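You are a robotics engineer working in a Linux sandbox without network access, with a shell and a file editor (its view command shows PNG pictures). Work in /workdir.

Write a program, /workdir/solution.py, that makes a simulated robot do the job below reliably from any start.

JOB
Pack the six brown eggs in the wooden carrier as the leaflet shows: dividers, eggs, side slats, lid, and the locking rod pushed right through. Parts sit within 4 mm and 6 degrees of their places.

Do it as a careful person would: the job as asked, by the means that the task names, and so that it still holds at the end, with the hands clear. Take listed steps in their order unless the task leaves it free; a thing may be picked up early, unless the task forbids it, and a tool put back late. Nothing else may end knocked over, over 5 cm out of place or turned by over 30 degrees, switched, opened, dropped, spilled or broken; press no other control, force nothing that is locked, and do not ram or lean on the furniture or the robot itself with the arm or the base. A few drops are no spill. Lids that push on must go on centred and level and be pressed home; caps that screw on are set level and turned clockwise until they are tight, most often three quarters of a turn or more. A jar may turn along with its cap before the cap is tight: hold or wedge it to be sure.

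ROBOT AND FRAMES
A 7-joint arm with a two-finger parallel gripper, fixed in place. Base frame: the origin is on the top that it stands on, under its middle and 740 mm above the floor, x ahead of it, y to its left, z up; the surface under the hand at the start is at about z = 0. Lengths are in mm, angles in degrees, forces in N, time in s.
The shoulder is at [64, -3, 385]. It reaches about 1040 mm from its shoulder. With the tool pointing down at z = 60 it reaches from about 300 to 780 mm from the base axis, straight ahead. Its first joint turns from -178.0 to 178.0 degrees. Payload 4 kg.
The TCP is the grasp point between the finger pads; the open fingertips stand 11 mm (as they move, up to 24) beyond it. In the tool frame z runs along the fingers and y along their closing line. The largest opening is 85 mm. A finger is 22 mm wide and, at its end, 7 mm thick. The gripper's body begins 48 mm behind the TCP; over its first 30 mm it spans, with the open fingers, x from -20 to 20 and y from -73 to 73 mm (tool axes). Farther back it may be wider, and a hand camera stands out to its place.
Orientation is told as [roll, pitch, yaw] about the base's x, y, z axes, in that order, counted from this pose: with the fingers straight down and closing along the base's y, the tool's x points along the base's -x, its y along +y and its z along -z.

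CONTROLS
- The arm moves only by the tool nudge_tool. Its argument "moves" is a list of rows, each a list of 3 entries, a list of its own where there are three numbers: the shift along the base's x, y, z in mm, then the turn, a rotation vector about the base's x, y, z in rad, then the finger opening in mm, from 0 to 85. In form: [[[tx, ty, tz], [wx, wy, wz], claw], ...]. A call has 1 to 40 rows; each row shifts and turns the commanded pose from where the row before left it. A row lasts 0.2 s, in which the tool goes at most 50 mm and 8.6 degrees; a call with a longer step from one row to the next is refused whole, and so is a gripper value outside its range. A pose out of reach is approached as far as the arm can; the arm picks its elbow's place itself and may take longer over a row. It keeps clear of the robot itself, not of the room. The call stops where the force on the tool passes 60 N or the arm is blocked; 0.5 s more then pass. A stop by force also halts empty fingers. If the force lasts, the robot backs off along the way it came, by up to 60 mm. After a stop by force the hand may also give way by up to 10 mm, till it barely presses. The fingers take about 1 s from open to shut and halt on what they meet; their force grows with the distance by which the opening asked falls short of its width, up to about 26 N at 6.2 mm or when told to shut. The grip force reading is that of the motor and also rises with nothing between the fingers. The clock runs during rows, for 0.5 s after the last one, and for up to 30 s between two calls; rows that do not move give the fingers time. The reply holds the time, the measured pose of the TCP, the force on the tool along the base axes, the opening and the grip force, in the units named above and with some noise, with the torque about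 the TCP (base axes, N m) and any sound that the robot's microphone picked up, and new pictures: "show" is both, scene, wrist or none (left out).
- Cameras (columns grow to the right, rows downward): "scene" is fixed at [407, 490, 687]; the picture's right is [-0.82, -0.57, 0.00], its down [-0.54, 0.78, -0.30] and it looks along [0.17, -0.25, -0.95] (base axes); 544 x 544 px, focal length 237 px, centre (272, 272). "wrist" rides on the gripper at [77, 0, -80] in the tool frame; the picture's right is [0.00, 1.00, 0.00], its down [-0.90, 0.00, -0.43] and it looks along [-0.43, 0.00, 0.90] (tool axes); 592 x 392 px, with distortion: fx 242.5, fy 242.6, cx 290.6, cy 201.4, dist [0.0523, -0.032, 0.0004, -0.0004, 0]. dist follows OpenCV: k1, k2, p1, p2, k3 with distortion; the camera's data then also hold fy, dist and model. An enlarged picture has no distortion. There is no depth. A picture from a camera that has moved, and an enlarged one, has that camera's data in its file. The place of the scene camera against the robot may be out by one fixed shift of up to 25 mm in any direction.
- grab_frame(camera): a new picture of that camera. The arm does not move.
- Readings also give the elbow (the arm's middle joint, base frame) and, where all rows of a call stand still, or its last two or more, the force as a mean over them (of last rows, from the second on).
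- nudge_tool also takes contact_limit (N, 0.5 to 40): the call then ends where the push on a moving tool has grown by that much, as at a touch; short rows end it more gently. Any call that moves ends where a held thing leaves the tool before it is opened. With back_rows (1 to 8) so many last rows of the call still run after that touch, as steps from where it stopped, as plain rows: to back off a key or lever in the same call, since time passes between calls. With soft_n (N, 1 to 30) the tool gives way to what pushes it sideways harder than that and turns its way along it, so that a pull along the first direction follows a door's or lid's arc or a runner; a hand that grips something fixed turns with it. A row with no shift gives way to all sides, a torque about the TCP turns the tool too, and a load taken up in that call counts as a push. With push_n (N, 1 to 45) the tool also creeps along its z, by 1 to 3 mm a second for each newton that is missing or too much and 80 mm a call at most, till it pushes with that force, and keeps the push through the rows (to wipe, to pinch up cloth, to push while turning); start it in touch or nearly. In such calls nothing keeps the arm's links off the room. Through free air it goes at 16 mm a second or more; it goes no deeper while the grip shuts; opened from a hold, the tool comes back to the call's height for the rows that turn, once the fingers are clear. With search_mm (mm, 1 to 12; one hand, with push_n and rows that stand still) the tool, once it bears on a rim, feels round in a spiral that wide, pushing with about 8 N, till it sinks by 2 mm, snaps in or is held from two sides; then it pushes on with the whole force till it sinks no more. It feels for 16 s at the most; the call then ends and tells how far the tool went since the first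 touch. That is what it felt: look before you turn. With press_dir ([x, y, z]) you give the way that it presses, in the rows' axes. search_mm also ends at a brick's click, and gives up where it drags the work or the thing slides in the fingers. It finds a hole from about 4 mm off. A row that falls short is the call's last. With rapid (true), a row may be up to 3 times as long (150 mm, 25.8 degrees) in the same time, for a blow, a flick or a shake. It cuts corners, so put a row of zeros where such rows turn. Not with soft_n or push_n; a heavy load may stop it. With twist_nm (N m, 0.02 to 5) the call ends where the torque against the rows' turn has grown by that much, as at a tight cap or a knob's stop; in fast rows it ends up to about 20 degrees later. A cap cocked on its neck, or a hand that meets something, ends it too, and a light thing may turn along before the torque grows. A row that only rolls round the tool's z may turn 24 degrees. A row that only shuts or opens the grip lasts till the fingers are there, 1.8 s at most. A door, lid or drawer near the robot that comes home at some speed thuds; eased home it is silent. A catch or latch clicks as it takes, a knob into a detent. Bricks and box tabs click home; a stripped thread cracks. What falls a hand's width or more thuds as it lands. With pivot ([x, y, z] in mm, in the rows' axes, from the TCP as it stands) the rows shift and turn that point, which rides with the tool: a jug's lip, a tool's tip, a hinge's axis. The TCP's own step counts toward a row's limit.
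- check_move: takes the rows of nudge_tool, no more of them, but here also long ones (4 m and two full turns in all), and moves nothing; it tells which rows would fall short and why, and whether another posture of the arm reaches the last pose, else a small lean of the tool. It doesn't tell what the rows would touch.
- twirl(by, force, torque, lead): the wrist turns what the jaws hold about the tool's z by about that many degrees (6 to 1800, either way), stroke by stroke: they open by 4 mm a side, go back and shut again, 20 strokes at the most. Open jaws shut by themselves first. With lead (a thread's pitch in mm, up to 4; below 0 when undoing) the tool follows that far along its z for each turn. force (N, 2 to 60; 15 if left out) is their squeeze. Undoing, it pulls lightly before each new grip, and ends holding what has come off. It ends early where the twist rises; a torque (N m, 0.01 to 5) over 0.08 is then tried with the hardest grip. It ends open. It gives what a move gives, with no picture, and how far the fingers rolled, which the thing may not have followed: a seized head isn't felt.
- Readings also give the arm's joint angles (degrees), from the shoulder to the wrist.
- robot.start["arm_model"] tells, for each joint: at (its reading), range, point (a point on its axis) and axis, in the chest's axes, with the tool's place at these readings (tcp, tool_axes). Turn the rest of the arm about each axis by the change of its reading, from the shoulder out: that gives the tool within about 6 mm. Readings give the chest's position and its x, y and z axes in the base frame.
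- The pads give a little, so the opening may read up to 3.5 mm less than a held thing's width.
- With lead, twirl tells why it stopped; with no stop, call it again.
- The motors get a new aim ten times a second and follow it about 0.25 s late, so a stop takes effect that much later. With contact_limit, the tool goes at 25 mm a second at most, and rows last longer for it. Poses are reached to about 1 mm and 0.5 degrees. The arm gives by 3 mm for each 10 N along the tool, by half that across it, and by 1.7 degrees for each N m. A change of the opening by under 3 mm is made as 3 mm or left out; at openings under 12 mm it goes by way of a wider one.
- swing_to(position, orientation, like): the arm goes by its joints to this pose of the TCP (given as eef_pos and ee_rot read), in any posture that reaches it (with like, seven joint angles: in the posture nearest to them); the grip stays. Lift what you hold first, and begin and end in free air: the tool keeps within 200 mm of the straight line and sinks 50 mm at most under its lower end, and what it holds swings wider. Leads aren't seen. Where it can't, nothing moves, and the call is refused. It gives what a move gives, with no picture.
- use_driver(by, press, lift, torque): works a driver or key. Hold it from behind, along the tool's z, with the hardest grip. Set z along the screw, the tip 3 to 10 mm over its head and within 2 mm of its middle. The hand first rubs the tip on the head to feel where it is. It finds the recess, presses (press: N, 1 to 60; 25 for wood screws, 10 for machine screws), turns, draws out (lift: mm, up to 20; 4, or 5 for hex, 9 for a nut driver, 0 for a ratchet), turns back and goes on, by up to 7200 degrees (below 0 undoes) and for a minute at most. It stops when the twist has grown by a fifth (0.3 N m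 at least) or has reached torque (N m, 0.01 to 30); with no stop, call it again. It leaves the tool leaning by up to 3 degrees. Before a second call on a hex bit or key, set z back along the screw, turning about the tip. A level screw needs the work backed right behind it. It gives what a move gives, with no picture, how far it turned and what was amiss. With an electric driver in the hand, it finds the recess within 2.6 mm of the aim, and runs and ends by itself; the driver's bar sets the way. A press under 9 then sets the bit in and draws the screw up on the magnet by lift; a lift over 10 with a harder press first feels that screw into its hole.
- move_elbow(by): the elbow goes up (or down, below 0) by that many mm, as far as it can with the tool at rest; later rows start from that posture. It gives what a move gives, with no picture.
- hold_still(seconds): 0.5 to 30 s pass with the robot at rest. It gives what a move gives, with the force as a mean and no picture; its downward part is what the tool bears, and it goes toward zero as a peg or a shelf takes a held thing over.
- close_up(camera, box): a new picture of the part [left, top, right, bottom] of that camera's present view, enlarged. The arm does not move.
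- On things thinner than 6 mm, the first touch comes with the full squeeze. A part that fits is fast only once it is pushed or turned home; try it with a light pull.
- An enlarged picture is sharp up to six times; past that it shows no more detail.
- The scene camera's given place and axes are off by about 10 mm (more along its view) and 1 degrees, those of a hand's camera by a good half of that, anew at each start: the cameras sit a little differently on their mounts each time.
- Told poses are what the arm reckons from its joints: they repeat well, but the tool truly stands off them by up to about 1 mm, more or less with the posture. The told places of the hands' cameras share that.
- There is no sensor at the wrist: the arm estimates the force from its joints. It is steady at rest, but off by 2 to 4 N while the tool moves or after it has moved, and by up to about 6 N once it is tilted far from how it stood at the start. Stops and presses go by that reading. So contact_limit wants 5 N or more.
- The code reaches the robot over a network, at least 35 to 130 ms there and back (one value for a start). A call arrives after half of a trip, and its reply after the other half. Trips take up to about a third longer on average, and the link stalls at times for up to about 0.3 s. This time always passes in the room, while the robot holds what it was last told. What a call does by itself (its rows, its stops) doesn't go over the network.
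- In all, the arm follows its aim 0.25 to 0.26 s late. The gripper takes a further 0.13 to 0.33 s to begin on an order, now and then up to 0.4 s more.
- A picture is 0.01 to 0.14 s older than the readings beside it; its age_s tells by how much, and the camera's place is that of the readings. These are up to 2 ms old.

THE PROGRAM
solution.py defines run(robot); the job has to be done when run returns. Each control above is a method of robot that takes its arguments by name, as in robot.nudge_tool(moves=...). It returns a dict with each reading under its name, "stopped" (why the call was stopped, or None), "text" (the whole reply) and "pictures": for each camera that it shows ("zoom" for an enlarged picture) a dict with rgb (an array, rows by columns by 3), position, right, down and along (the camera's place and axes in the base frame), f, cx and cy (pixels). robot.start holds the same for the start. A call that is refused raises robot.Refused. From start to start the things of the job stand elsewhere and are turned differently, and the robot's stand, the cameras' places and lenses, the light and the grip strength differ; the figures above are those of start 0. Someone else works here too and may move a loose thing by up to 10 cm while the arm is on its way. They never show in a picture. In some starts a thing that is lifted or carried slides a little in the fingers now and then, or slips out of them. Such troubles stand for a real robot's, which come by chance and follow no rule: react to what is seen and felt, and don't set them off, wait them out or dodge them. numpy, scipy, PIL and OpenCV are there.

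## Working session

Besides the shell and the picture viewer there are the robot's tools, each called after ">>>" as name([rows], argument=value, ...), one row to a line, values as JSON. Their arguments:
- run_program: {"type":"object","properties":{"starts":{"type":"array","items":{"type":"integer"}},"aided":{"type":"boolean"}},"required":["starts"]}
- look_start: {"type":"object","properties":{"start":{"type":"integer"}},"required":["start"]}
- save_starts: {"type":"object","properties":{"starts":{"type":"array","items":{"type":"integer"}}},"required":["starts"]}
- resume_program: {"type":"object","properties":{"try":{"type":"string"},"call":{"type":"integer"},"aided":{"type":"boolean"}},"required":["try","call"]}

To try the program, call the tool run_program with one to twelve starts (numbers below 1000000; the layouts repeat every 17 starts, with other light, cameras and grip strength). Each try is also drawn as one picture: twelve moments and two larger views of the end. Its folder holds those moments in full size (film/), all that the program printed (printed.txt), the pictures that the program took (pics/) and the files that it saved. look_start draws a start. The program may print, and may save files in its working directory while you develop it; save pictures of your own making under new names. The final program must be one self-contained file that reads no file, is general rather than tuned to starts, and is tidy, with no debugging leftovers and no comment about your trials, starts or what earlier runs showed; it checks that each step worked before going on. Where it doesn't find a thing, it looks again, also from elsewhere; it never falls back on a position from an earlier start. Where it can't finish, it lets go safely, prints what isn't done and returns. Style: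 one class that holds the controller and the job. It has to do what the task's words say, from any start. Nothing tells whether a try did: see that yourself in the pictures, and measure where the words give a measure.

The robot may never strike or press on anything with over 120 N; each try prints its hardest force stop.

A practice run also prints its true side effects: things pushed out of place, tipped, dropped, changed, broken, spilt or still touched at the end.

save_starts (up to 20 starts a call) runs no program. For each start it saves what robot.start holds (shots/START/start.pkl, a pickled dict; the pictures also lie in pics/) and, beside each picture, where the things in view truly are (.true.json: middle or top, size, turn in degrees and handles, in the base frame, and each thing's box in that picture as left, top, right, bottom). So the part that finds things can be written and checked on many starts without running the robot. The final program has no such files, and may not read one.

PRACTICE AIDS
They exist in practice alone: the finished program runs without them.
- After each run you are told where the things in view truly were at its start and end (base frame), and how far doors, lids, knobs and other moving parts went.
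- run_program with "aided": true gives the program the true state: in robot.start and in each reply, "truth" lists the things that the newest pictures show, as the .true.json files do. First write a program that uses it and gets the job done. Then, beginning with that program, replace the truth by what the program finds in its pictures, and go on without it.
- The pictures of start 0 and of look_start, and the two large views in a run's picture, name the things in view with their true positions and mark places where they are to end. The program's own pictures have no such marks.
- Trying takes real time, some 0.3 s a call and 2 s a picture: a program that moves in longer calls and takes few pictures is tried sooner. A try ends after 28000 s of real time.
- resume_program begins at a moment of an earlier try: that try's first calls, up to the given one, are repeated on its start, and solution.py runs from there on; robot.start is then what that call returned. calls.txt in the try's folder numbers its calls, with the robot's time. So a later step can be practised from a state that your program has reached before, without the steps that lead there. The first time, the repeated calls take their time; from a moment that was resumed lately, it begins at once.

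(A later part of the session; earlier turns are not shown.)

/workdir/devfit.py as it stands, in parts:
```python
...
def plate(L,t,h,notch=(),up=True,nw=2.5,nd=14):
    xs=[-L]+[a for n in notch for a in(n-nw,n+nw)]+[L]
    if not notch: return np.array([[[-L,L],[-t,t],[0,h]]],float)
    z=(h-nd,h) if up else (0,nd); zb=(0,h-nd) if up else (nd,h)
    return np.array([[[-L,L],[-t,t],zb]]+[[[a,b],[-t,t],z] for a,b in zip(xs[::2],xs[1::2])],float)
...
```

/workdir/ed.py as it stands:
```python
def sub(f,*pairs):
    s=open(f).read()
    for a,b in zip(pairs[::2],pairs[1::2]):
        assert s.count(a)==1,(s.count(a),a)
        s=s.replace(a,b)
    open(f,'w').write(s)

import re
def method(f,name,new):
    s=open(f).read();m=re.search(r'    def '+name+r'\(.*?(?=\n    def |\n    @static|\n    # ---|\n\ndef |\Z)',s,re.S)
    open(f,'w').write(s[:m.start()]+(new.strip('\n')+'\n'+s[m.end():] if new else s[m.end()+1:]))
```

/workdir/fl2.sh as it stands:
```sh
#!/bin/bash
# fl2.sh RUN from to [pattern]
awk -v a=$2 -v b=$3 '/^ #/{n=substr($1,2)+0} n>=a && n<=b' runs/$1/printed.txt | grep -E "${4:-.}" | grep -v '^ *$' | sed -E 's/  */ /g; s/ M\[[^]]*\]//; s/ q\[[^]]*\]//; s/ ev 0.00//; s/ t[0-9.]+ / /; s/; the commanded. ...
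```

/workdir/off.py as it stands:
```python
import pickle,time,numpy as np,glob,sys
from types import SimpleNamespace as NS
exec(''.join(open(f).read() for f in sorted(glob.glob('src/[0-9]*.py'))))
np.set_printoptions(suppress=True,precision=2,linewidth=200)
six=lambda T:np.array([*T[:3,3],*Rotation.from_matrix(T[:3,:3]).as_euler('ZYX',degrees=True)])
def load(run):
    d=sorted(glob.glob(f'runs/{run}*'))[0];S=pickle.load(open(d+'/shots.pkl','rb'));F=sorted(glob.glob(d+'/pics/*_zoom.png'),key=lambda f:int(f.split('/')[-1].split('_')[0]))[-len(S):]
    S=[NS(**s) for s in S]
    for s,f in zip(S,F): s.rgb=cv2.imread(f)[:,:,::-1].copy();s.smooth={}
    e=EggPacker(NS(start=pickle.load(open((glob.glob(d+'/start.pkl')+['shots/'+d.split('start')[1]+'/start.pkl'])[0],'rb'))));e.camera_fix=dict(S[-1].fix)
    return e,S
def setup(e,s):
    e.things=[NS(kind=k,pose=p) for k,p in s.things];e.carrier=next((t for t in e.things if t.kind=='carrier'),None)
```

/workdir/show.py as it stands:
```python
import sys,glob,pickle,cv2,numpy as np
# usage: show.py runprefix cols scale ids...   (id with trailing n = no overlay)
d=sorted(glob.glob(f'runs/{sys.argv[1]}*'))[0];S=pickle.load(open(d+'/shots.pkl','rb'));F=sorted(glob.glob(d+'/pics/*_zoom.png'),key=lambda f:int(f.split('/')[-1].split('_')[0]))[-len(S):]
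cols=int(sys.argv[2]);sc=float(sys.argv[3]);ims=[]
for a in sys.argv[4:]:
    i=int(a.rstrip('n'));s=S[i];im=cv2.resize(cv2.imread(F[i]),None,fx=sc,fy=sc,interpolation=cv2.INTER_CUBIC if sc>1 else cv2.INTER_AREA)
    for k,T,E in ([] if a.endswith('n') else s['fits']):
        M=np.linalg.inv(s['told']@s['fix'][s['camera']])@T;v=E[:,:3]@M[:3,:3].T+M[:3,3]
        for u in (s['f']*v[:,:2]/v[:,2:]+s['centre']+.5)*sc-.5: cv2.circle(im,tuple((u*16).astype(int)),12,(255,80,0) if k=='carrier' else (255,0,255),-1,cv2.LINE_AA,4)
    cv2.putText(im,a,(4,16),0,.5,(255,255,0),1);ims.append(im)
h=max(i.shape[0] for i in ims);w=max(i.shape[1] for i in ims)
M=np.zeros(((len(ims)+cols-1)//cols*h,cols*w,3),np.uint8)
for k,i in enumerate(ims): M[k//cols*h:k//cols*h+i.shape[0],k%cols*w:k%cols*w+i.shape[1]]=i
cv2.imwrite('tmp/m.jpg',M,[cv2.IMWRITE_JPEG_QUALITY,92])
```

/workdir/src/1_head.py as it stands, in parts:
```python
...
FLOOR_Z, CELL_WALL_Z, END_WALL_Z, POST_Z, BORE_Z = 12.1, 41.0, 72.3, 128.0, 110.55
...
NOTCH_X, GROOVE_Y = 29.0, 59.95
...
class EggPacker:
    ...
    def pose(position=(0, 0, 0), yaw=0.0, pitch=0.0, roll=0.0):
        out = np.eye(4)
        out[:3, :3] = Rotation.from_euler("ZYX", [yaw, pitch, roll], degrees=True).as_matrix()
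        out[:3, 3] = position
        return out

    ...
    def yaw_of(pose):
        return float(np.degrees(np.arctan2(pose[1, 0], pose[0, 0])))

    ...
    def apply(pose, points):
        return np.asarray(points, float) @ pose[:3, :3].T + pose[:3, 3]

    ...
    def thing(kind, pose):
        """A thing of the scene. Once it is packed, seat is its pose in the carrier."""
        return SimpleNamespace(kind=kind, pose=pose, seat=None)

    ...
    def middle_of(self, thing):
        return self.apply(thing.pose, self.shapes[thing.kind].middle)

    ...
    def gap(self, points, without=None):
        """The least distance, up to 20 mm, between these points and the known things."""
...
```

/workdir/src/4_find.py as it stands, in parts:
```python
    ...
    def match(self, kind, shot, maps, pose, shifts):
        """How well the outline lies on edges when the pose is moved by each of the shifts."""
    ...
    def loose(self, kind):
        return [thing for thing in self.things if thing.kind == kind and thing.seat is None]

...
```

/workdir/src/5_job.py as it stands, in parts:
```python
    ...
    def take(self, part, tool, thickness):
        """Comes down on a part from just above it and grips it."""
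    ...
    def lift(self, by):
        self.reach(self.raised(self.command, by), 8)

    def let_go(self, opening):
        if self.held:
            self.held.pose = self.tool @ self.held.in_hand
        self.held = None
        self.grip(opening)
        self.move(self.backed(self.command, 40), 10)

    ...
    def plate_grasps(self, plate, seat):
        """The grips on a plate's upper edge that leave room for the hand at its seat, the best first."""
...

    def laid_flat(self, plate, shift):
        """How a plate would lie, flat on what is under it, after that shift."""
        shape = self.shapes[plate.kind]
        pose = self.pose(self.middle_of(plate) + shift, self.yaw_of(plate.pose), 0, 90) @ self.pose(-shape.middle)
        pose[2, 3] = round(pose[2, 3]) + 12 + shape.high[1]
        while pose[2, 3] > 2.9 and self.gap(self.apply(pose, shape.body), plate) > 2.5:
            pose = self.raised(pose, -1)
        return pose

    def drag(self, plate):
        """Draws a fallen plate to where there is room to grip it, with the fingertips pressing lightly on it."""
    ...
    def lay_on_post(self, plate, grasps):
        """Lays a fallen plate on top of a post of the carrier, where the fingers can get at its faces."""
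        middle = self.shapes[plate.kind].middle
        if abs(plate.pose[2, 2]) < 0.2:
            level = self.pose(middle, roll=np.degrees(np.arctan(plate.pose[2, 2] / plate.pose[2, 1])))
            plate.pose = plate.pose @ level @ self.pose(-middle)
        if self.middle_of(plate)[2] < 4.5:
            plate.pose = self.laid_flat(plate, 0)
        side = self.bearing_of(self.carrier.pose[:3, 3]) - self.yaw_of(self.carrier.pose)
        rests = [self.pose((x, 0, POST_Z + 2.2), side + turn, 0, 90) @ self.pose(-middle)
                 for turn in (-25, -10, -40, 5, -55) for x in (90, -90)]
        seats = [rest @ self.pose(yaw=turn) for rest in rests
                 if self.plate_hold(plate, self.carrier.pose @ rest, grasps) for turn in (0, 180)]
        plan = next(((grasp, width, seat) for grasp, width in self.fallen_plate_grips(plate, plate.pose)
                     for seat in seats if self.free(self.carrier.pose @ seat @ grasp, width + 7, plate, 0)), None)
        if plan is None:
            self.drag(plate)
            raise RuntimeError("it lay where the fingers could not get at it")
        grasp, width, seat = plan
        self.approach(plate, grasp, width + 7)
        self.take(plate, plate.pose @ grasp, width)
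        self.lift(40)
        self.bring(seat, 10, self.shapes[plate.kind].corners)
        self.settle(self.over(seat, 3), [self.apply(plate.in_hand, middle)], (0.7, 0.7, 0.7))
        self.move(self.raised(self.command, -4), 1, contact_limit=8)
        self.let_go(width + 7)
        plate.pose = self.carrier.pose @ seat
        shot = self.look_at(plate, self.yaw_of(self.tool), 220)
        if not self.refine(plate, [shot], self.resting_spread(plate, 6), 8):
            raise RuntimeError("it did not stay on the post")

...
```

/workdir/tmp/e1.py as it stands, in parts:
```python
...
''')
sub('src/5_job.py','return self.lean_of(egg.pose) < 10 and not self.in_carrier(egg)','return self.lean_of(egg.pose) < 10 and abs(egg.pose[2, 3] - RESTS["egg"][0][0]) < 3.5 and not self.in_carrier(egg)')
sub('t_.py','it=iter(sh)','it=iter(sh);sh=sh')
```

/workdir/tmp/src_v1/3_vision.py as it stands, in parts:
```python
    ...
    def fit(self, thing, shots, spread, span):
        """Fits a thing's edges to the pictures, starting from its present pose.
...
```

```bash
cd /workdir && python3 - <<'EOF'
from ed import *
f='src/5_job.py'
method(f,'laid_flat','''
    def flat_at(self, plate, point):
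        """The plate's pose if it lay level on its face, with its middle at that point."""
        level = self.pose(point, self.yaw_of(plate.pose), 0, np.copysign(90, plate.pose[2, 1]))
        return level @ self.pose(-self.shapes[plate.kind].middle)

    def laid_flat(self, plate, shift):
        """How a plate would lie, flat on what is under it, after that shift."""
        shape, point = self.shapes[plate.kind], self.middle_of(plate) + shift
        for point[2] in np.arange(shape.high[1], point[2] + 12)[::-1]:
            if self.gap(self.apply(self.flat_at(plate, point), shape.body), plate) < 2.5:
                break
        return self.flat_at(plate, point)
''')
sub(f,'''        middle = self.shapes[plate.kind].middle
        if abs(plate.pose[2, 2]) < 0.2:
''','''        middle, (x, y, height) = self.shapes[plate.kind].middle, self.middle_of(plate)
        if height < 4.5:
            plate.pose = self.flat_at(plate, (x, y, self.shapes[plate.kind].high[1]))
        elif abs(plate.pose[2, 2]) < 0.2:
''','''        if self.middle_of(plate)[2] < 4.5:
            plate.pose = self.laid_flat(plate, 0)
''','')
EOF
cat > tmp/d2.py <<'EOF'
import sys;sys.path.insert(0,'.')
from off import *
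import re
for run,kind in (('023_start104','slat'),('021_start51','slat')):
  e,S=load(run)
  for n in [int(l.split()[-1]) for l in open(f'runs/{run}/printed.txt') if l.startswith('LAY')]:
    s=[s for s in S if s.call<=n][-1]
    e.things=[e.thing(*t) for t in s.things if t[0]!=kind];e.carrier=next(t for t in e.things if t.kind=='carrier')
    for rod in e.loose('rod'): e.things.append(e.thing("rod rest", e.pose((*rod.pose[:2, 3], 0), e.yaw_of(rod.pose))))
    P=[t[1] for t in s.things if t[0]==kind]+[f[1] for f in s.fits if f[0]==kind]
    p=e.thing(kind,[T for T in P if abs(T[2,2])<0.8][-1]);e.things.append(p); p0=p.pose
    log=[];e.grip=lambda *a:0
    def mv(T,*a,**k): e.command=T;log.append(six(T)[:3])
    e.travel=e.move=mv;t=time.time()
    def ap(pl,g,o): raise RuntimeError('plan %s'%six(pl.pose@g).round())
    e.approach=ap
    try: e.lay_on_post(p,e.plate_grasps(p,e.pose((0,0,FLOOR_Z)) if kind=='long' else e.pose((0,-GROOVE_Y,41))))
    except RuntimeError as x: print(n,six(p0).round(),str(x)[:50] if not log else (log[1].round(),(log[2]-log[1]).round()),round(time.time()-t))
EOF
timeout 550 python3 tmp/d2.py
```

```text
644 [252. -45.   5.  58.  -1. -80.] plan [251. -18.  35.  58.  19. 180.] 8
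682 [221. -30.   8.  56.  -1.  88.] (array([239., -42.,  35.]), array([ 9., 13.,  0.])) 9
718 [243. -50.   3.  55.  -1. -71.] (array([236., -45.,  34.]), array([ 9., 13.,  0.])) 9
754 [243. -50.   3.  55.  -1. -72.] (array([236., -45.,  34.]), array([ 9., 13.,  0.])) 9
795 [215. -30.  10.  54.  -1.  99.] (array([233., -42.,  34.]), array([ 9., 13.,  0.])) 9
831 [207. -38.  17.  52.  -3. 109.] plan [ 224.  -53.   35.   52.   -3. -161.] 8
873 [224. -52.   2.  50.  -0. -59.] (array([223., -51.,  36.]), array([ 22., -19.,   0.])) 10
909 [190. -40.  13.  47.  -1.  95.] (array([210., -58.,  38.]), array([ 21., -20.,   0.])) 9
948 [194. -41.  11.  48.   0. 104.] (array([214., -59.,  34.]), array([ 22., -19.,   0.])) 9
984 [194. -43.   3.  48.   0.  90.] (array([214., -62.,  29.]), array([ 12., -11.,   0.])) 10
348 [244. -62.   4.  66.  -0.  90.] plan [ 227. -139.   29. -114.   20. -180.] 7
388 [ 222. -113.    5.   66.   -1.   93.] plan [ 206. -187.   28. -114.   10. -180.] 7
424 [ 205. -150.    6.   66.    0.   99.] plan [ 191. -220.   27.   66.    0.  180.] 7
466 [ 150. -124.    6.   49.   -0.   96.] plan [ 128. -174.   29. -131.   20. -180.] 7
503 [ 154. -179.    5.   49.   -0.   95.] plan [ 143. -215.   28. -131.   10. -180.] 7
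537 [ 167. -210.    5.   50.    0.  -89.] plan [ 110. -253.   29.   50.    0.  180.] 7
```

```bash
cd /workdir && python3 - <<'EOF'
from ed import *
f='src/5_job.py'
sub(f,'''        self.take(plate, plate.pose @ grasp, width)
        self.lift(40)
''','''        try:
            self.take(plate, plate.pose @ grasp, width)
        except RuntimeError:
            self.let_go(width + 7)
            self.drag(plate)
            raise
        self.lift(40)
''')
EOF
cat > var.py <<'EOF'
KINDS = ("long", "short", "slat")
ORACLE = False
SEED = 11
LOW = False
DROPS = {"long": 0.7, "short": 0.4, "slat": 0.9}
EOF
./mk.sh tail.py var.py; ./fl2.sh 023_start102 431 603 'fit egg.*(place_egg|see_held)' 190 | sed -E 's/ d\[[^]]*\]//'; grep -m1 "^CAL True" runs/023_start102/printed.txt
```

```text
 fit egg [132,133,134] see_held sup 0.9 -> [554.8 203.2 103.3 23.7 0.0 0.0] hand [-5.2 -0.1 -31.8 -0.0 18.1 -0.0]
 fit egg [132,133,134] see_held sup 0.9 -> [555. 203.3 103.8 23.6 2.3 -1.0] hand [-4.9 -0.1 -31.5 -0.0 20.4 -1.2]
 fit egg [135,136,137] see_held sup 0.9 -> [583.9 133.9 74.2 23.9 0.2 0.0] hand [-4.9 -0.1 -31.5 -0.0 20.4 -1.2]
 fit egg [135,136,137] see_held sup 0.9 -> [583.9 133.9 74.4 23.9 1.0 -0.6] hand [-4.8 -0.1 -31.4 -0.0 21.2 -1.9]
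 fit egg [138,139,140] see_held sup 0.9 -> [583.9 133.7 41.8 24.4 0.0 -0.2] hand [-5.0 -0.1 -31.6 -0.0 21.2 -1.9]
 fit egg [138,139,140] see_held sup 0.9 -> [583.9 133.6 41.6 24.4 0.1 0.4] hand [-5.1 -0.1 -31.7 -0.0 21.3 -1.3 ]
 fit egg [141,142] place_egg sup 0.9 -> [584.7 133.6 34.3 23.9 -1.5 1.6 ] 
 fit egg [143,144,145] see_held sup 0.8 -> [584.6 133.7 42.2 23.9 -0.2 -0.2] hand [0.4 0.3 -30.2 0.0 -0.5 0.8]
 fit egg [143,144,145] see_held sup 0.8 -> [584.4 133.0 41.1 24.0 -5. -2.9] hand [-0.0 -0.1 -31.4 0.0 -5.3 -1.8]
 fit egg [146,147] place_egg sup 0.9 -> [585.4 133.2 34.3 23.8 4.3 -1.0] 
 fit egg [148,149,150] see_held sup 0.8 -> [584.4 133.7 42.6 24.0 0.0 -0. ] hand [0.2 0. -30.6 0.2 1.9 -0.2 ]
 fit egg [148,149,150] see_held sup 0.8 -> [584.1 133.6 41.8 23.9 -2.9 0.7] hand [-0.0 0.0 -31.4 0.1 -1.0 0.5]
 fit egg [151,152] place_egg sup 0.9 -> [584.9 133.8 34.3 24.0 1.9 -3.0] 
 fit egg [153,154,155] see_held sup 0.7 -> [585.1 133.9 42.4 24.0 0.0 0.0] hand [0.2 -0.0 -30.5 0.1 1.0 -1.4]
 fit egg [153,154,155] see_held sup 0.8 -> [585.0 133.2 41.7 24.1 -2.1 -2.1] hand [-0.1 -0.6 -31.2 0.2 -1.1 -3.6]
 fit egg [156,157] place_egg sup 0.9 -> [585.1 133.0 33.8 23.8 -3.4 6.5] 
 fit egg [158,159,160] see_held sup 0.8 -> [585.0 134.0 42.1 23.9 -0.2 -0.1] hand [0.4 0.3 -32.0 -0.0 -1.7 3.3]
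 fit egg [158,159,160] see_held sup 0.8 -> [584.4 133.9 40.8 23.9 -4.3 -0.4] hand [-0.1 0.5 -33.2 -0.2 -5.8 3.0]
 fit egg [161,162] place_egg sup 0.9 -> [585.5 133.4 34.3 23.9 3.5 -0.4] 
 fit egg [163,164,165] see_held sup 0.8 -> [584.7 133.8 42.7 23.9 -0.1 0.0] hand [0.6 -0.0 -30.3 -0.2 1.7 -0.1]
 fit egg [163,164,165] see_held sup 0.8 -> [584.9 133.7 41.8 24. -6.5 -0.3] hand [0.7 -0.1 -31.2 -0.1 -4.6 -0.5]
 fit egg [166,167] place_egg sup 0.9 -> [586.2 133.3 34.5 24.1 8.3 2.7 ] 
 fit egg [168,169,170] see_held sup 0.7 -> [585.2 134.1 42.3 24.0 -0.3 0.8] hand [-0.8 0.0 -30.2 -0.0 6.3 2.1 ]
 fit egg [168,169,170] see_held sup 0.8 -> [585.3 133.9 42.0 24.0 -1.6 0.1] hand [-0.8 -0.2 -30.5 -0.0 4.9 1.4]
 fit egg [171,172] place_egg sup 0.9 -> [585.3 133.2 33.9 23.9 1.0 4.5 ] 
 fit egg [173,174,175] see_held sup 0.9 -> [585.4 134.2 41.8 23.9 -0.1 0.1 ] hand [0.1 0.2 -30.5 -0.0 0.7 2.2]
 fit egg [173,174,175] see_held sup 0.9 -> [584.7 133.9 40.2 23.8 -6.3 0.5 ] hand [-0.6 0.3 -32.2 -0.3 -5.4 2.7 ]
 fit egg [176,177] place_egg sup 0.9 -> [584.8 133.5 34.2 23.8 -0.4 -3.2] 
CAL True [ 1.43 -4.72 12.38 -0.02 -0.37 -0.35] [544.05  83.29   0.09  24.07   0.03   0.  ]
```

>>> run_program(starts=[2,0,5,7,9,12,14,16], aided=true)

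```text
start 2: the program ran to its end; ended at 1296 s after 625 calls; force stops 0; side effects: none; picture: runs/024_start2/film.png
truly, at the start (base frame, mm): egg carrier middle [503.0, 100.0, 64.0], turned 40.0 degrees; long divider middle [360.0, -98.0, 24.0], turned 71.0 degrees; short divider middle [435.0, -125.0, 24.0], turned 71.0 degrees; side slat middle [322.0, -85.0, 26.0], turned 71.0 degrees; short divider middle [398.0, -112.0, 24.0], turned 71.0 degrees; side slat middle [284.0, -72.0, 26.0], turned 71.0 degrees; brown egg middle [679.0, 211.0, 37.0], turned 42.0 degrees; brown egg middle [735.0, 261.0, 37.0], turned 42.0 degrees; brown egg middle [791.0, 311.0, 37.0], turned 42.0 degrees; brown egg middle [729.0, 155.0, 37.0], turned 42.0 degrees; brown egg middle [785.0, 205.0, 37.0], turned 42.0 degrees; brown egg middle [841.0, 255.0, 37.0], turned 42.0 degrees; carrier lid middle [603.0, 317.0, 15.0], turned 44.0 degrees; locking rod middle [208.0, 0.0, 28.0], turned -42.0 degrees; carrier leaflet middle [307.0, 294.0, 133.0], turned 45.0 degrees; egg board middle [760.0, 233.0, 7.0], turned 42.0 degrees
truly, at the end (base frame, mm):

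start 0: the program ran to its end; ended at 1047 s after 509 calls; force stops 0; side effects: none; picture: runs/024_start0/film.png
truly, at the start (base frame, mm): egg carrier middle [544.0, 83.0, 64.0], turned 24.0 degrees; long divider middle [366.0, -116.0, 24.0], turned 66.0 degrees; short divider middle [439.0, -148.0, 24.0], turned 66.0 degrees; side slat middle [329.0, -99.0, 26.0], turned 66.0 degrees; short divider middle [403.0, -132.0, 24.0], turned 66.0 degrees; side slat middle [293.0, -83.0, 26.0], turned 66.0 degrees; brown egg middle [672.0, 210.0, 37.0], turned 47.0 degrees; brown egg middle [723.0, 265.0, 37.0], turned 47.0 degrees; brown egg middle [774.0, 320.0, 37.0], turned 47.0 degrees; brown egg middle [726.0, 159.0, 37.0], turned 47.0 degrees; brown egg middle [778.0, 214.0, 37.0], turned 47.0 degrees; brown egg middle [829.0, 269.0, 37.0], turned 47.0 degrees; carrier lid middle [623.0, 415.0, 15.0], turned 21.0 degrees; locking rod middle [292.0, 64.0, 28.0], turned -44.0 degrees; carrier leaflet middle [278.0, 243.0, 133.0], turned 45.0 degrees
truly, at the end (base frame, mm):

start 5: the program ran to its end; ended at 900 s after 444 calls; force stops 0; side effects: none; picture: runs/024_start5/film.png
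truly, at the start (base frame, mm): egg carrier middle [447.0, 58.0, 64.0], turned 17.0 degrees; long divider middle [297.0, -185.0, 24.0], turned 47.0 degrees; short divider middle [355.0, -240.0, 24.0], turned 47.0 degrees; side slat middle [267.0, -158.0, 26.0], turned 47.0 degrees; short divider middle [326.0, -213.0, 24.0], turned 47.0 degrees; side slat middle [238.0, -131.0, 26.0], turned 47.0 degrees; brown egg middle [637.0, 171.0, 37.0], turned 35.0 degrees; brown egg middle [698.0, 214.0, 37.0], turned 35.0 degrees; brown egg middle [759.0, 258.0, 37.0], turned 35.0 degrees; brown egg middle [680.0, 110.0, 37.0], turned 35.0 degrees; brown egg middle [741.0, 153.0, 37.0], turned 35.0 degrees; brown egg middle [802.0, 196.0, 37.0], turned 35.0 degrees; carrier lid middle [613.0, 348.0, 15.0], turned 42.0 degrees; locking rod middle [186.0, -48.0, 28.0], turned -45.0 degrees; carrier leaflet middle [275.0, 283.0, 133.0], turned 46.0 degrees; rod rest middle [185.0, -48.0, 15.0], turned 45.0 degrees
truly, at the end (base frame, mm): egg carrier middle [448.0, 58.0, 64.0], turned 17.0 degrees; long divider middle [448.0, 58.0, 26.0], turned 17.0 degrees; short divider middle [476.0, 67.0, 26.0], turned -74.0 degrees; side slat middle [465.0, 0.0, 56.0], turned 16.0 degrees; short divider middle [421.0, 51.0, 26.0], turned -73.0 degrees; side slat middle [432.0, 115.0, 56.0], turned 17.0 degrees; brown egg middle [637.0, 171.0, 37.0], turned 35.0 degrees; brown egg middle [698.0, 214.0, 37.0], turned 35.0 degrees; brown egg middle [759.0, 258.0, 37.0], turned 35.0 degrees; brown egg middle [680.0, 110.0, 37.0], turned 35.0 degrees; brown egg middle [741.0, 153.0, 37.0], turned 35.0 degrees; brown egg middle [802.0, 196.0, 37.0], turned 35.0 degrees; carrier lid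 middle [613.0, 348.0, 15.0], turned 42.0 degrees; locking rod middle [186.0, -48.0, 28.0], turned -45.0 degrees; carrier leaflet middle [275.0, 283.0, 133.0], turned 46.0 degrees; rod rest middle [185.0, -48.0, 15.0], turned 45.0 degrees

start 7: the program ran to its end; ended at 882 s after 423 calls; force stops 0; side effects: none; picture: runs/024_start7/film.png
truly, at the start (base frame, mm): egg carrier middle [493.0, 37.0, 64.0], turned 73.0 degrees; long divider middle [341.0, -185.0, 24.0], turned 50.0 degrees; short divider middle [403.0, -237.0, 24.0], turned 50.0 degrees; side slat middle [310.0, -160.0, 26.0], turned 50.0 degrees; short divider middle [372.0, -211.0, 24.0], turned 50.0 degrees; side slat middle [279.0, -134.0, 26.0], turned 50.0 degrees; brown egg middle [655.0, 153.0, 37.0], turned 50.0 degrees; brown egg middle [703.0, 211.0, 37.0], turned 50.0 degrees; brown egg middle [750.0, 268.0, 37.0], turned 50.0 degrees; brown egg middle [713.0, 105.0, 37.0], turned 50.0 degrees; brown egg middle [761.0, 163.0, 37.0], turned 50.0 degrees; brown egg middle [808.0, 221.0, 37.0], turned 50.0 degrees; carrier lid middle [622.0, 341.0, 15.0], turned 43.0 degrees; locking rod middle [165.0, -91.0, 28.0], turned -44.0 degrees; slotted board middle [341.0, -185.0, 9.0], turned 50.0 degrees
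truly, at the end (base frame, mm): egg carrier middle [493.0, 37.0, 64.0], turned 73.0 degrees; long divider middle [493.0, 37.0, 26.0], turned 73.0 degrees; short divider middle [502.0, 65.0, 26.0], turned -17.0 degrees; side slat middle [550.0, 19.0, 56.0], turned -107.0 degrees; short divider middle [484.0, 10.0, 26.0], turned -17.0 degrees; side slat middle [435.0, 55.0, 56.0], turned 73.0 degrees; brown egg middle [655.0, 153.0, 37.0], turned 50.0 degrees; brown egg middle [703.0, 211.0, 37.0], turned 50.0 degrees; brown egg middle [750.0, 268.0, 37.0], turned 50.0 degrees; brown egg middle [713.0, 105.0, 37.0], turned 50.0 degrees; brown egg middle [761.0, 163.0, 37.0], turned 50.0 degrees; brown egg middle [808.0, 221.0, 37.0], turned 50.0 degrees; carrier lid middle [622.0, 341.0, 15.0], turned 43.0 degrees; locking rod middle [165.0, -91.0, 28.0], turned -44.0 degrees; slotted board middle [341.0, -185.0, 9.0], turned 50.0 degrees; carrier leaflet middle [297.0, 287.0, 133.0], turned 45.0 degrees

start 9: the program ran to its end; ended at 1212 s after 567 calls; force stops 0; side effects: none; picture: runs/024_start9/film.png
truly, at the start (base frame, mm): egg carrier middle [450.0, 64.0, 64.0], turned 34.0 degrees; long divider middle [363.0, -175.0, 24.0], turned 48.0 degrees; short divider middle [423.0, -228.0, 24.0], turned 48.0 degrees; side slat middle [334.0, -148.0, 26.0], turned 48.0 degrees; short divider middle [393.0, -201.0, 24.0], turned 48.0 degrees; side slat middle [304.0, -121.0, 26.0], turned 48.0 degrees; brown egg middle [658.0, 158.0, 37.0], turned 51.0 degrees; brown egg middle [705.0, 217.0, 37.0], turned 51.0 degrees; brown egg middle [752.0, 275.0, 37.0], turned 51.0 degrees; brown egg middle [716.0, 111.0, 37.0], turned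 51.0 degrees; brown egg middle [763.0, 170.0, 37.0], turned 51.0 degrees; brown egg middle [810.0, 228.0, 37.0], turned 51.0 degrees; carrier lid middle [655.0, 364.0, 15.0], turned 39.0 degrees; locking rod middle [226.0, -110.0, 28.0], turned -41.0 degrees; carrier leaflet middle [338.0, 353.0, 133.0], turned 38.0 degrees
truly, at the end (base frame, mm):

start 12: the program ran to its end; ended at 827 s after 423 calls; force stops 0; side effects: none; picture: runs/024_start12/film.png
truly, at the start (base frame, mm): egg carrier middle [468.0, 121.0, 64.0], turned 47.0 degrees; long divider middle [340.0, -176.0, 24.0], turned 59.0 degrees; short divider middle [409.0, -217.0, 24.0], turned 59.0 degrees; side slat middle [305.0, -156.0, 26.0], turned 59.0 degrees; short divider middle [374.0, -196.0, 24.0], turned 59.0 degrees; side slat middle [271.0, -135.0, 26.0], turned 59.0 degrees; brown egg middle [636.0, 167.0, 37.0], turned 45.0 degrees; brown egg middle [689.0, 220.0, 37.0], turned 45.0 degrees; brown egg middle [743.0, 273.0, 37.0], turned 45.0 degrees; brown egg middle [689.0, 114.0, 37.0], turned 45.0 degrees; brown egg middle [742.0, 167.0, 37.0], turned 45.0 degrees; brown egg middle [796.0, 219.0, 37.0], turned 45.0 degrees; carrier lid middle [633.0, 361.0, 15.0], turned 38.0 degrees; locking rod middle [257.0, -40.0, 28.0], turned -45.0 degrees; carrier leaflet middle [268.0, 300.0, 133.0], turned 41.0 degrees
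truly, at the end (base frame, mm):

start 14: the program ran to its end; ended at 1508 s after 699 calls; force stops 0; side effects: none; picture: runs/024_start14/film.png
truly, at the start (base frame, mm): egg carrier middle [480.0, 89.0, 64.0], turned 71.0 degrees; long divider middle [300.0, -210.0, 24.0], turned 55.0 degrees; short divider middle [366.0, -256.0, 24.0], turned 55.0 degrees; side slat middle [267.0, -188.0, 26.0], turned 55.0 degrees; short divider middle [333.0, -233.0, 24.0], turned 55.0 degrees; side slat middle [234.0, -165.0, 26.0], turned 55.0 degrees; brown egg middle [666.0, 166.0, 37.0], turned 55.0 degrees; brown egg middle [709.0, 227.0, 37.0], turned 55.0 degrees; brown egg middle [753.0, 288.0, 37.0], turned 55.0 degrees; brown egg middle [727.0, 122.0, 37.0], turned 55.0 degrees; brown egg middle [771.0, 184.0, 37.0], turned 55.0 degrees; brown egg middle [814.0, 245.0, 37.0], turned 55.0 degrees; carrier lid middle [587.0, 320.0, 15.0], turned 47.0 degrees; locking rod middle [198.0, -43.0, 28.0], turned -56.0 degrees; egg board middle [740.0, 205.0, 7.0], turned 55.0 degrees; slotted board middle [300.0, -210.0, 9.0], turned 55.0 degrees
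truly, at the end (base frame, mm): egg carrier middle [483.0, 97.0, 64.0], turned 72.0 degrees; long divider middle [482.0, 98.0, 26.0], turned 72.0 degrees; short divider middle [474.0, 71.0, 26.0], turned 162.0 degrees; side slat middle [426.0, 116.0, 56.0], turned 72.0 degrees; short divider middle [492.0, 125.0, 26.0], turned 161.0 degrees; side slat middle [540.0, 78.0, 56.0], turned -108.0 degrees; brown egg middle [666.0, 166.0, 37.0], turned 55.0 degrees; brown egg middle [709.0, 227.0, 37.0], turned 55.0 degrees; brown egg middle [753.0, 288.0, 37.0], turned 55.0 degrees; brown egg middle [727.0, 122.0, 37.0], turned 55.0 degrees; brown egg middle [771.0, 184.0, 37.0], turned 55.0 degrees; brown egg middle [814.0, 245.0, 37.0], turned 55.0 degrees; carrier lid middle [587.0, 320.0, 15.0], turned 47.0 degrees; locking rod middle [198.0, -43.0, 28.0], turned -55.0 degrees; carrier leaflet middle [258.0, 281.0, 133.0], turned 50.0 degrees; rod rest middle [197.0, -43.0, 15.0], turned 35.0 degrees

start 16: the program ran to its end; ended at 1345 s after 606 calls; force stops 0; side effects: none; picture: runs/024_start16/film.png
truly, at the start (base frame, mm): egg carrier middle [452.0, 74.0, 64.0], turned 34.0 degrees; long divider middle [325.0, -144.0, 24.0], turned 54.0 degrees; short divider middle [390.0, -190.0, 24.0], turned 54.0 degrees; side slat middle [293.0, -120.0, 26.0], turned 54.0 degrees; short divider middle [358.0, -167.0, 24.0], turned 54.0 degrees; side slat middle [261.0, -97.0, 26.0], turned 54.0 degrees; brown egg middle [644.0, 154.0, 37.0], turned 52.0 degrees; brown egg middle [690.0, 213.0, 37.0], turned 52.0 degrees; brown egg middle [736.0, 272.0, 37.0], turned 52.0 degrees; brown egg middle [703.0, 108.0, 37.0], turned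 52.0 degrees; brown egg middle [749.0, 167.0, 37.0], turned 52.0 degrees; brown egg middle [795.0, 226.0, 37.0], turned 52.0 degrees; carrier lid middle [574.0, 333.0, 15.0], turned 46.0 degrees; locking rod middle [202.0, -56.0, 28.0], turned -42.0 degrees; carrier leaflet middle [259.0, 304.0, 133.0], turned 49.0 degrees
truly, at the end (base frame, mm): egg carrier middle [481.0, 16.0, 64.0], turned 32.0 degrees; long divider middle [481.0, 16.0, 26.0], turned 32.0 degrees; short divider middle [506.0, 32.0, 26.0], turned -58.0 degrees; side slat middle [449.0, 67.0, 56.0], turned 32.0 degrees; short divider middle [457.0, 1.0, 26.0], turned -58.0 degrees; side slat middle [513.0, -34.0, 56.0], turned 32.0 degrees; brown egg middle [644.0, 154.0, 37.0], turned 52.0 degrees; brown egg middle [690.0, 213.0, 37.0], turned 52.0 degrees; brown egg middle [736.0, 272.0, 37.0], turned 52.0 degrees; brown egg middle [703.0, 108.0, 37.0], turned 52.0 degrees; brown egg middle [749.0, 167.0, 37.0], turned 52.0 degrees; brown egg middle [795.0, 226.0, 37.0], turned 52.0 degrees; carrier lid middle [574.0, 333.0, 15.0], turned 46.0 degrees; locking rod middle [202.0, -56.0, 28.0], turned -42.0 degrees; slotted board middle [325.0, -143.0, 9.0], turned 54.0 degrees; rod rest middle [201.0, -56.0, 15.0], turned 48.0 degrees
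```

```bash
cd /workdir; python3 ev.py 024 1500; grep -h ERROR runs/024*/printed.txt
```

```text
024_start0 +long103 DROP short@115u0.86 [387,-114,20]y50t90 +short207 LAY207 DROP short@220u0.98 LAY246 [519,72,26]y-66t180 +short322 DROP slat@336u0.73 [520,139,78]y24t2 +slat389 DROP slat@402u0.38 [347,-106,21]y62t90 LAY427 +slat508 DONE
024_start12 +long103 +short138 +short179 DROP slat@195u0.7 LAY255 [530,185,131]y-9t90 +slat337 LAY337 +slat422 DONE
024_start14 DROP long@81u0.14 [296,-211,24]y55t16 +long165 DROP short@177u0.94 [368,-257,24]y55t164 LAY202 T220:fingers met something on their w LAY245 T262:fingers met something on their w LAY287 [452,7,273]y-178t90 +short372 LAY372 DROP short@387u0.7 LAY413 [473,69,26]y161t180 +short481 DROP slat@495u0.48 [426,117,78]y71t2 +slat562 LAY562 DROP slat@580u0.54 [200,-146,3]y55t90 LAY606 +slat698 DONE
024_start16 CAL False [-1.92 -2.71  2.22  0.32 -0.21 -0.01] [453.66  72. DROP long@105u0.59 [325,-149,29]y51t6 +long190 +short229 +short265 DROP slat@278u0.54 [276,-109,21]y54t90 LAY305 T324:is not to be seen in hand. LAY374 T393:is not to be seen in hand. [449,67,173]y32t0 +slat480 LAY480 DROP slat@494u0.71 [267,-104,21]y62t90 LAY522 +slat605 DONE
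024_start2 DROP long@81u0.7 [370,-108,20]y65t90 LAY139 +long224 +short262 +short303 DROP slat@316u0.02 LAY346 [573,158,131]y-12t90 +slat434 LAY434 DROP slat@450u0.69 [245,-19,3]y51t90 LAY478 T484:lay where fingers could not get  [246,-43,3]y51t90 LAY512 T519:lay where fingers could not get  [261,-22,3]y52t90 LAY545 +slat624 DONE
024_start5 +long100 +short141 DROP short@158u0.19 [475,67,26]y-73t180 +short248 DROP slat@262u0.04 [430,115,173]y17t0 +slat318 DROP slat@331u0.86 [242,-153,21]y40t90 LAY357 +slat443 DONE
024_start7 DROP long@78u0.22 [338,-187,24]y50t0 +long168 +short205 SLIP@220z83 [405,-237,24]y50t164 +short271 +slat310 DROP slat@322u0.25 [333,-170,21]y38t90 LAY348 +slat422 DONE
024_start9 DROP long@85u0.14 [449,64,175]y34t0 +long167 DROP short@180u0.94 [384,-157,19]y32t92 +short240 LAY240 DROP short@258u0.7 [473,-141,11]y45t91 LAY286 +short352 DROP slat@367u0.48 [314,-132,21]y48t90 LAY393 +slat481 LAY481 DROP slat@500u0.54 [256,-103,36]y58t167 +slat566 DONE
```

```bash
cd /workdir && cat > eg3.py <<'EOF'
import pickle,glob,sys,numpy as np,re
from scipy.spatial.transform import Rotation as R
A=[];B=[]
for d in sum([sorted(glob.glob(f'runs/{r}_*')) for r in sys.argv[1:]],[]):
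    try: S=pickle.load(open(d+'/shots.pkl','rb'))
    except Exception: continue
    n=0
    for l in open(d+'/printed.txt'):
        if l.startswith('RESULT egg'): n+=1
        m=re.match(r'\s*fit egg \[([\d, ]+)\] (place_egg|see_held) sup ([\d.]+).*-> \[([^\]]*)\]( hand \[([^\]]*)\])?',l)
        if not m: continue
        ids=[int(x) for x in m[1].split(',')]; v=np.array(m[4].split(),float)
        T=[t for i in ids for t in S[i]['truth'] if t['name']=='brown egg' and np.linalg.norm(t['centre']-v[:3])<4]
        if not T: continue
        lean=np.hypot(v[4],v[5]); h=np.array(m[6].split(),float) if m[6] else np.zeros(6)
        row=(d[5:],n,ids[0],lean,T[0]['tilt'],v[2],abs(h[0])<1.5,v[4],v[5])
        if m[2]=='place_egg': A.append(row)
        elif B and B[-1][:3]==row[:3]: B[-1]=row
        else: B.append(row)
pickle.dump((A,B),open('tmp/eg.pkl','wb'))
for name,X in (('cup',A),('held first',[b for b in B if b[5]<50 and not b[6]]),('held regrip',[b for b in B if b[5]<50 and b[6]])):
    for n in range(6):
        e=np.array([x[3]-x[4] for x in X if x[1]==n])
        if len(e): print(name,n,len(e),'mean %.1f sd %.1f min %.1f max %.1f'%(e.mean(),e.std(),e.min(),e.max()),'true',np.bincount([int(min(x[4],9)) for x in X if x[1]==n]))
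EOF
python3 eg3.py 017 018 019
```

```text
cup 0 14 mean -0.2 sd 0.5 min -0.9 max 0.6 true [0 4 5 3 1 0 1]
cup 1 12 mean 0.3 sd 0.4 min -0.4 max 0.9 true [1 7 2 2]
cup 2 12 mean 0.4 sd 1.5 min -0.6 max 4.8 true [1 6 2 0 0 0 0 2 0 1]
cup 3 21 mean -0.5 sd 1.2 min -2.9 max 1.2 true [1 5 1 4 4 1 2 2 1]
cup 4 20 mean -0.0 sd 0.8 min -2.2 max 1.0 true [1 1 5 8 3 1 1]
cup 5 18 mean -1.1 sd 3.0 min -11.4 max 1.0 true [1 2 4 4 2 1 0 0 0 4]
held first 1 2 mean 1.6 sd 0.5 min 1.1 max 2.0 true [0 2]
held first 2 2 mean -0.7 sd 0.0 min -0.7 max -0.6 true [0 1 1]
held first 3 5 mean -0.4 sd 2.2 min -4.6 max 1.8 true [2 2 0 0 0 0 0 0 0 1]
held first 4 6 mean 1.3 sd 2.0 min -0.9 max 5.1 true [2 1 2 0 0 0 0 1]
held first 5 6 mean -0.4 sd 0.9 min -1.4 max 1.4 true [0 3 2 0 0 0 0 0 0 1]
held regrip 0 12 mean 0.3 sd 0.8 min -0.7 max 1.7 true [4 8]
held regrip 1 10 mean 0.3 sd 0.6 min -0.4 max 1.2 true [4 6]
held regrip 2 10 mean -0.1 sd 0.5 min -0.9 max 0.6 true [2 4 3 0 1]
held regrip 3 16 mean -0.6 sd 1.5 min -3.4 max 1.8 true [5 3 2 0 5 1]
held regrip 4 14 mean 1.0 sd 1.6 min -0.9 max 5.4 true [2 6 3 0 1 1 0 0 0 1]
held regrip 5 17 mean 0.8 sd 4.1 min -11.5 max 7.4 true [1 8 2 3 0 0 1 1 0 1]
```

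```bash
cd /workdir && ./fl2.sh 024_start14 212 220 . 150 | tail -8; ./fl2.sh 024_start16 312 324 . 170 | tail -12
```

```text
 #214 nudge p[392.5,-236.1,99.2] r[-6.6,0.1,-124.3] F[0.3,1.7,0.3] w19.5 g0.1 
 #215 nudge p[393.2,-236.8,194.9] r[-6.6,0.1,-124.3] F[0.4,0.0,-0.1] w19.5 g0.0 
 #216 swing p[366.7,-254.7,195.0] r[0.0,-0.1,145.6] F[-0.2,0.7,1.0] w19.5 g0.1 
 #217 nudge p[366.9,-255.0,82.1] r[0.0,-0.1,145.6] F[0.6,-0.1,0.6] w19.5 g0.0 
 #218 nudge p[366.5,-254.4,62.6] r[0.0,-0.1,145.6] F[0.8,0.1,-0.1] w19.5 g0.1 stopped in row 14: the force on the tool changed by as much as was asked
 #219 nudge p[374.8,-244.8,62.4] r[0.4,0.1,145.5] F[-1.6,-3.8,7.0] w20.3 g0.6 
 #220 nudge p[375.8,-241.4,99.4] r[0.0,0.3,145.5] F[0.1,1.1,-0.6] w19.5 g0.1 
Trouble with the short divider: the fingers met something on their way to it.
 #320 swing p[574.4,29.2,274.6] r[-89.9,0.1,157.3] F[0.0,-1.9,1.3] w4.7 g31.7 
 TRUTH side slat [557,63,275] -23.0 90
 fit carrier [90,91,92] see_carrier sup 0.7 d[-0.0 -0.5 0.1 0.4 -0. -0. ] -> [480.5 15.6 0.1 32.5 -0. -0. ] 
 fit slat [90,91,92] see_held sup 0.5 d[0.3 0.3 -0.1 -0.0 -0.0 -0.0] -> [563.0 78.1 274.8 -22.7 -0.0 89.8] hand [-29.3 0.3 -40.7 -0.0 -0.0 -0.0]
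 fit slat [90,91,92] see_held sup 0.5 d[0.6 0.2 -0.2 0.0 -0.1 -0. ] -> [563.4 78.1 274.7 -22.9 -0.1 89.9 ] hand [-29.0 0.2 -40.9 0.0 -0.2 -0. ]
 fit slat [90,91] see_held sup 0.6 d[0.3 0.2 0. 0. -0. -0. ] -> [563.0 78.0 274.7 -22.7 -0.1 89.9 ] hand [-29.3 0.2 -40.6 0. -0.0 -0. ]
 #324 nudge p[573.6,29.4,139.5] r[-89.8,0.1,157.3] F[0.9,-0.7,3.2] w4.7 g32.1 
 TRUTH side slat [556,64,139] -23.0 90
 fit carrier [93,94,95] see_carrier sup 0.6 d[-0.3 0.6 0.2 -0.2 0.0 0. ] -> [479.7 15.9 0.2 32.3 0.0 0. ] 
 fit slat [93,94,95] see_held sup 0.2 d[-0.0 0.2 0.0 0.0 -0. -0.0] -> [562.1 78.2 139.5 -22.7 -0.1 89.7] hand [-29.4 0.2 -40.6 0.0 -0.0 -0.0]
 fit slat [93,94,95] see_held sup 0.1 d[0.1 0.2 1.2 0.0 -0.5 -0. ] -> [561.9 77.0 139.5 -23.2 -0.1 89.8 ] hand [-29.1 0.2 -39.4 0.0 -0.5 -0. ]
Trouble with the side slat: it is not to be seen in the hand.
```

```bash
cd /workdir && python3 - <<'EOF'
import pickle
A,B=pickle.load(open('tmp/eg.pkl','rb'))
R=sorted([('cup',)+a for a in A]+[('held',)+b for b in B if b[5]<50],key=lambda r:(r[1],r[3]))
bad={(r[1],r[2]) for r in R if abs(r[4]-r[5])>2}
k=None
for r in R:
    if (r[1],r[2]) in bad:
        if k!=(r[1],r[2]): k=(r[1],r[2]); print('\n',k,end=' ')
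        print(f"{r[0][0]}{r[3]}({r[8]:.0f},{r[9]:.0f})/{r[5]}",end=' ')
EOF
python3 show.py 023_start102 4 0.55 163 164 165 166 167 173 176 177
```

```text
 ('018_start40', 4) h181(4,-0)/1 c184(2,2)/3 h186(3,-8)/9 c189(1,-1)/1 
 ('018_start40', 5) h243(-7,3)/2 c246(13,0)/17 h248(8,-0)/9 c251(2,3)/3 h253(-7,1)/0 c256(8,-2)/10 h258(-3,-1)/7 c261(8,-4)/14 h263(2,-5)/6 c266(2,1)/2 
 ('018_start42', 3) h170(-4,-1)/9 c173(-1,-2)/4 h175(-2,1)/4 c178(-1,4)/6 h180(-1,0)/4 c183(-2,4)/7 h185(-3,-1)/4 c188(-3,5)/8 h190(-1,-1)/2 c193(6,2)/5 h195(-1,-1)/4 c198(4,4)/6 h200(-2,-1)/5 c203(-1,5)/7 h205(1,-1)/4 c208(1,-1)/4 
 ('018_start42', 4) h329(-2,-6)/5 c332(0,-1)/3 
 ('018_start42', 5) h429(-1,4)/16 c432(-2,-0)/13 
 ('018_start43', 1) h77(-3,-0)/1 c80(0,-0)/1 
 ('019_start10', 2) h89(2,-0)/2 c92(-11,10)/10 h94(2,-3)/4 c97(0,-0)/1 
 ('019_start10', 5) h133(-0,-0)/1 c136(2,2)/2 h138(-2,-3)/1 c141(0,2)/2 
 ('019_start13', 4) h136(2,-0)/0 c139(-3,-0)/3 h141(-0,-1)/0 c144(2,1)/2 
 ('019_start17', 4) h125(1,1)/2 c128(1,-3)/3 h130(-0,-3)/4 c133(-2,-2)/4 h135(-6,0)/1 c138(6,-2)/5 h140(-3,-1)/1 c143(3,0)/2 
 ('019_start17', 5) h153(0,-1)/2 c156(-1,3)/3 h158(-4,-2)/1 c161(3,4)/5 h163(-4,-1)/1 h168(-3,-3)/1 c171(2,4)/4 h173(-4,-2)/1 c176(3,1)/4 
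 ('019_start41', 4) h120(5,0)/0 c123(-6,-2)/6 h125(0,-1)/1 c128(2,3)/3 h130(-0,-1)/2 c133(-2,1)/3 
 ('019_start6', 4) h145(-1,-0)/2 c148(1,-3)/3 h150(-3,1)/1 c153(2,0)/2 
```

View /workdir/tmp/m.jpg

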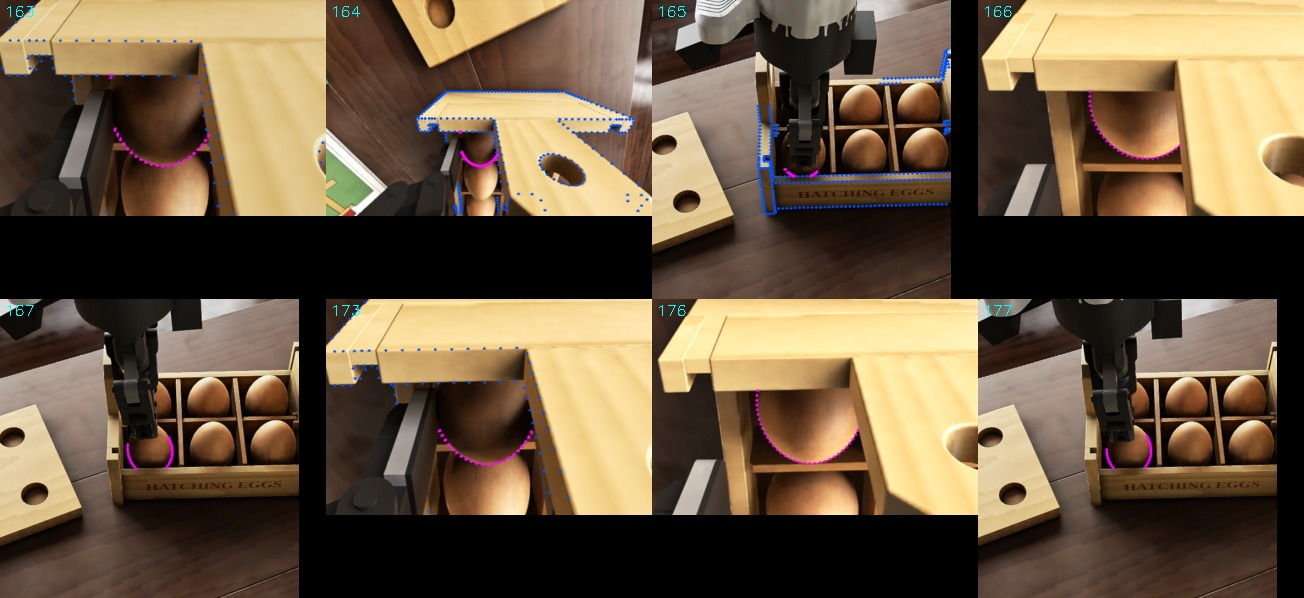

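```bash
cd /workdir && cat > tmp/e4.py <<'EOF'
import sys;sys.path.insert(0,'.')
from off import *
A,B=pickle.load(open('tmp/eg.pkl','rb'))
for lo,hi in ((60,85),(85,200)):
  for n in range(6):
    e=np.array([x[3]-x[4] for x in B if x[1]==n and lo<x[5]<hi and '42' not in x[0]]); print(lo,n,len(e),'mean %.1f sd %.1f min %.1f max %.1f'%(e.mean(),e.std(),e.min(),e.max()))
import re
for run in ('019_start41','019_start6','019_start10','019_start13','019_start20','018_start40','018_start43'):
    e,S=load(run)
    ids=[[int(x) for x in m[1].split(',')] for l in open(f'runs/{run}/printed.txt') for m in [re.match(r'\s*fit slat \[([\d, ]+)\] check_seated',l)] if m]
    if not ids: continue
    sh=[S[i] for i in ids[0]]; setup(e,sh[0]); e.camera_fix=dict(sh[0].fix); out=[]
    for egg in [t for t in e.things if t.kind=='egg']:
        p0=six(egg.pose); T=[t['tilt'] for s in sh for t in s.truth if t['name']=='brown egg' and np.linalg.norm(t['centre']-p0[:3])<6]
        p,sup=e.fit(egg,sh,(3,3,1,12,12,.01),3); p=six(p); out.append(f"({p0[4]:.0f},{p0[5]:.0f})>({p[4]:.0f},{p[5]:.0f})/{T[:1]}")
    print(run,*out)
EOF
python3 tmp/e4.py
```

```text
60 0 6 mean 0.3 sd 0.6 min -0.8 max 1.0
60 1 8 mean 0.2 sd 0.6 min -0.7 max 1.1
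60 2 8 mean 0.1 sd 0.7 min -1.7 max 0.6
60 3 8 mean 0.2 sd 0.5 min -0.5 max 1.1
60 4 8 mean 0.5 sd 0.7 min -0.5 max 1.4
60 5 8 mean 0.2 sd 0.8 min -1.0 max 1.5
85 0 6 mean 0.4 sd 0.5 min -0.5 max 1.1
85 1 8 mean 0.6 sd 0.5 min 0.1 max 1.8
85 2 8 mean 0.5 sd 0.7 min -0.7 max 1.6
85 3 8 mean 0.2 sd 0.5 min -0.5 max 1.3
85 4 8 mean 0.3 sd 0.3 min -0.2 max 0.8
85 5 8 mean 0.7 sd 0.5 min -0.0 max 1.6
019_start41 (0,0)>(-0,1)/[2] (0,0)>(-2,1)/[4] (0,0)>(1,-0)/[1] (0,0)>(0,-0)/[1] (0,0)>(1,0)/[1] (0,0)>(2,0)/[0]
019_start6 (0,0)>(3,-2)/[2] (0,0)>(-2,1)/[2] (0,0)>(-1,0)/[1] (0,0)>(-1,-0)/[2] (0,0)>(-2,1)/[3] (0,0)>(1,-1)/[1]
019_start10 (0,0)>(-0,1)/[2] (0,0)>(-0,1)/[1] (0,0)>(0,-1)/[0] (0,0)>(-2,5)/[6] (0,0)>(-7,8)/[13] (0,0)>(1,-1)/[0]
019_start13 (0,0)>(-0,-0)/[1] (0,0)>(1,1)/[2] (0,0)>(-1,-0)/[1] (0,0)>(-1,0)/[1] (0,0)>(0,1)/[1] (0,0)>(-0,1)/[1]
019_start20 (0,0)>(-11,5)/[11] (0,0)>(-4,8)/[6] (0,0)>(-4,1)/[2] (0,0)>(-3,5)/[3] (0,0)>(-4,1)/[3] (0,0)>(-2,3)/[1]
```

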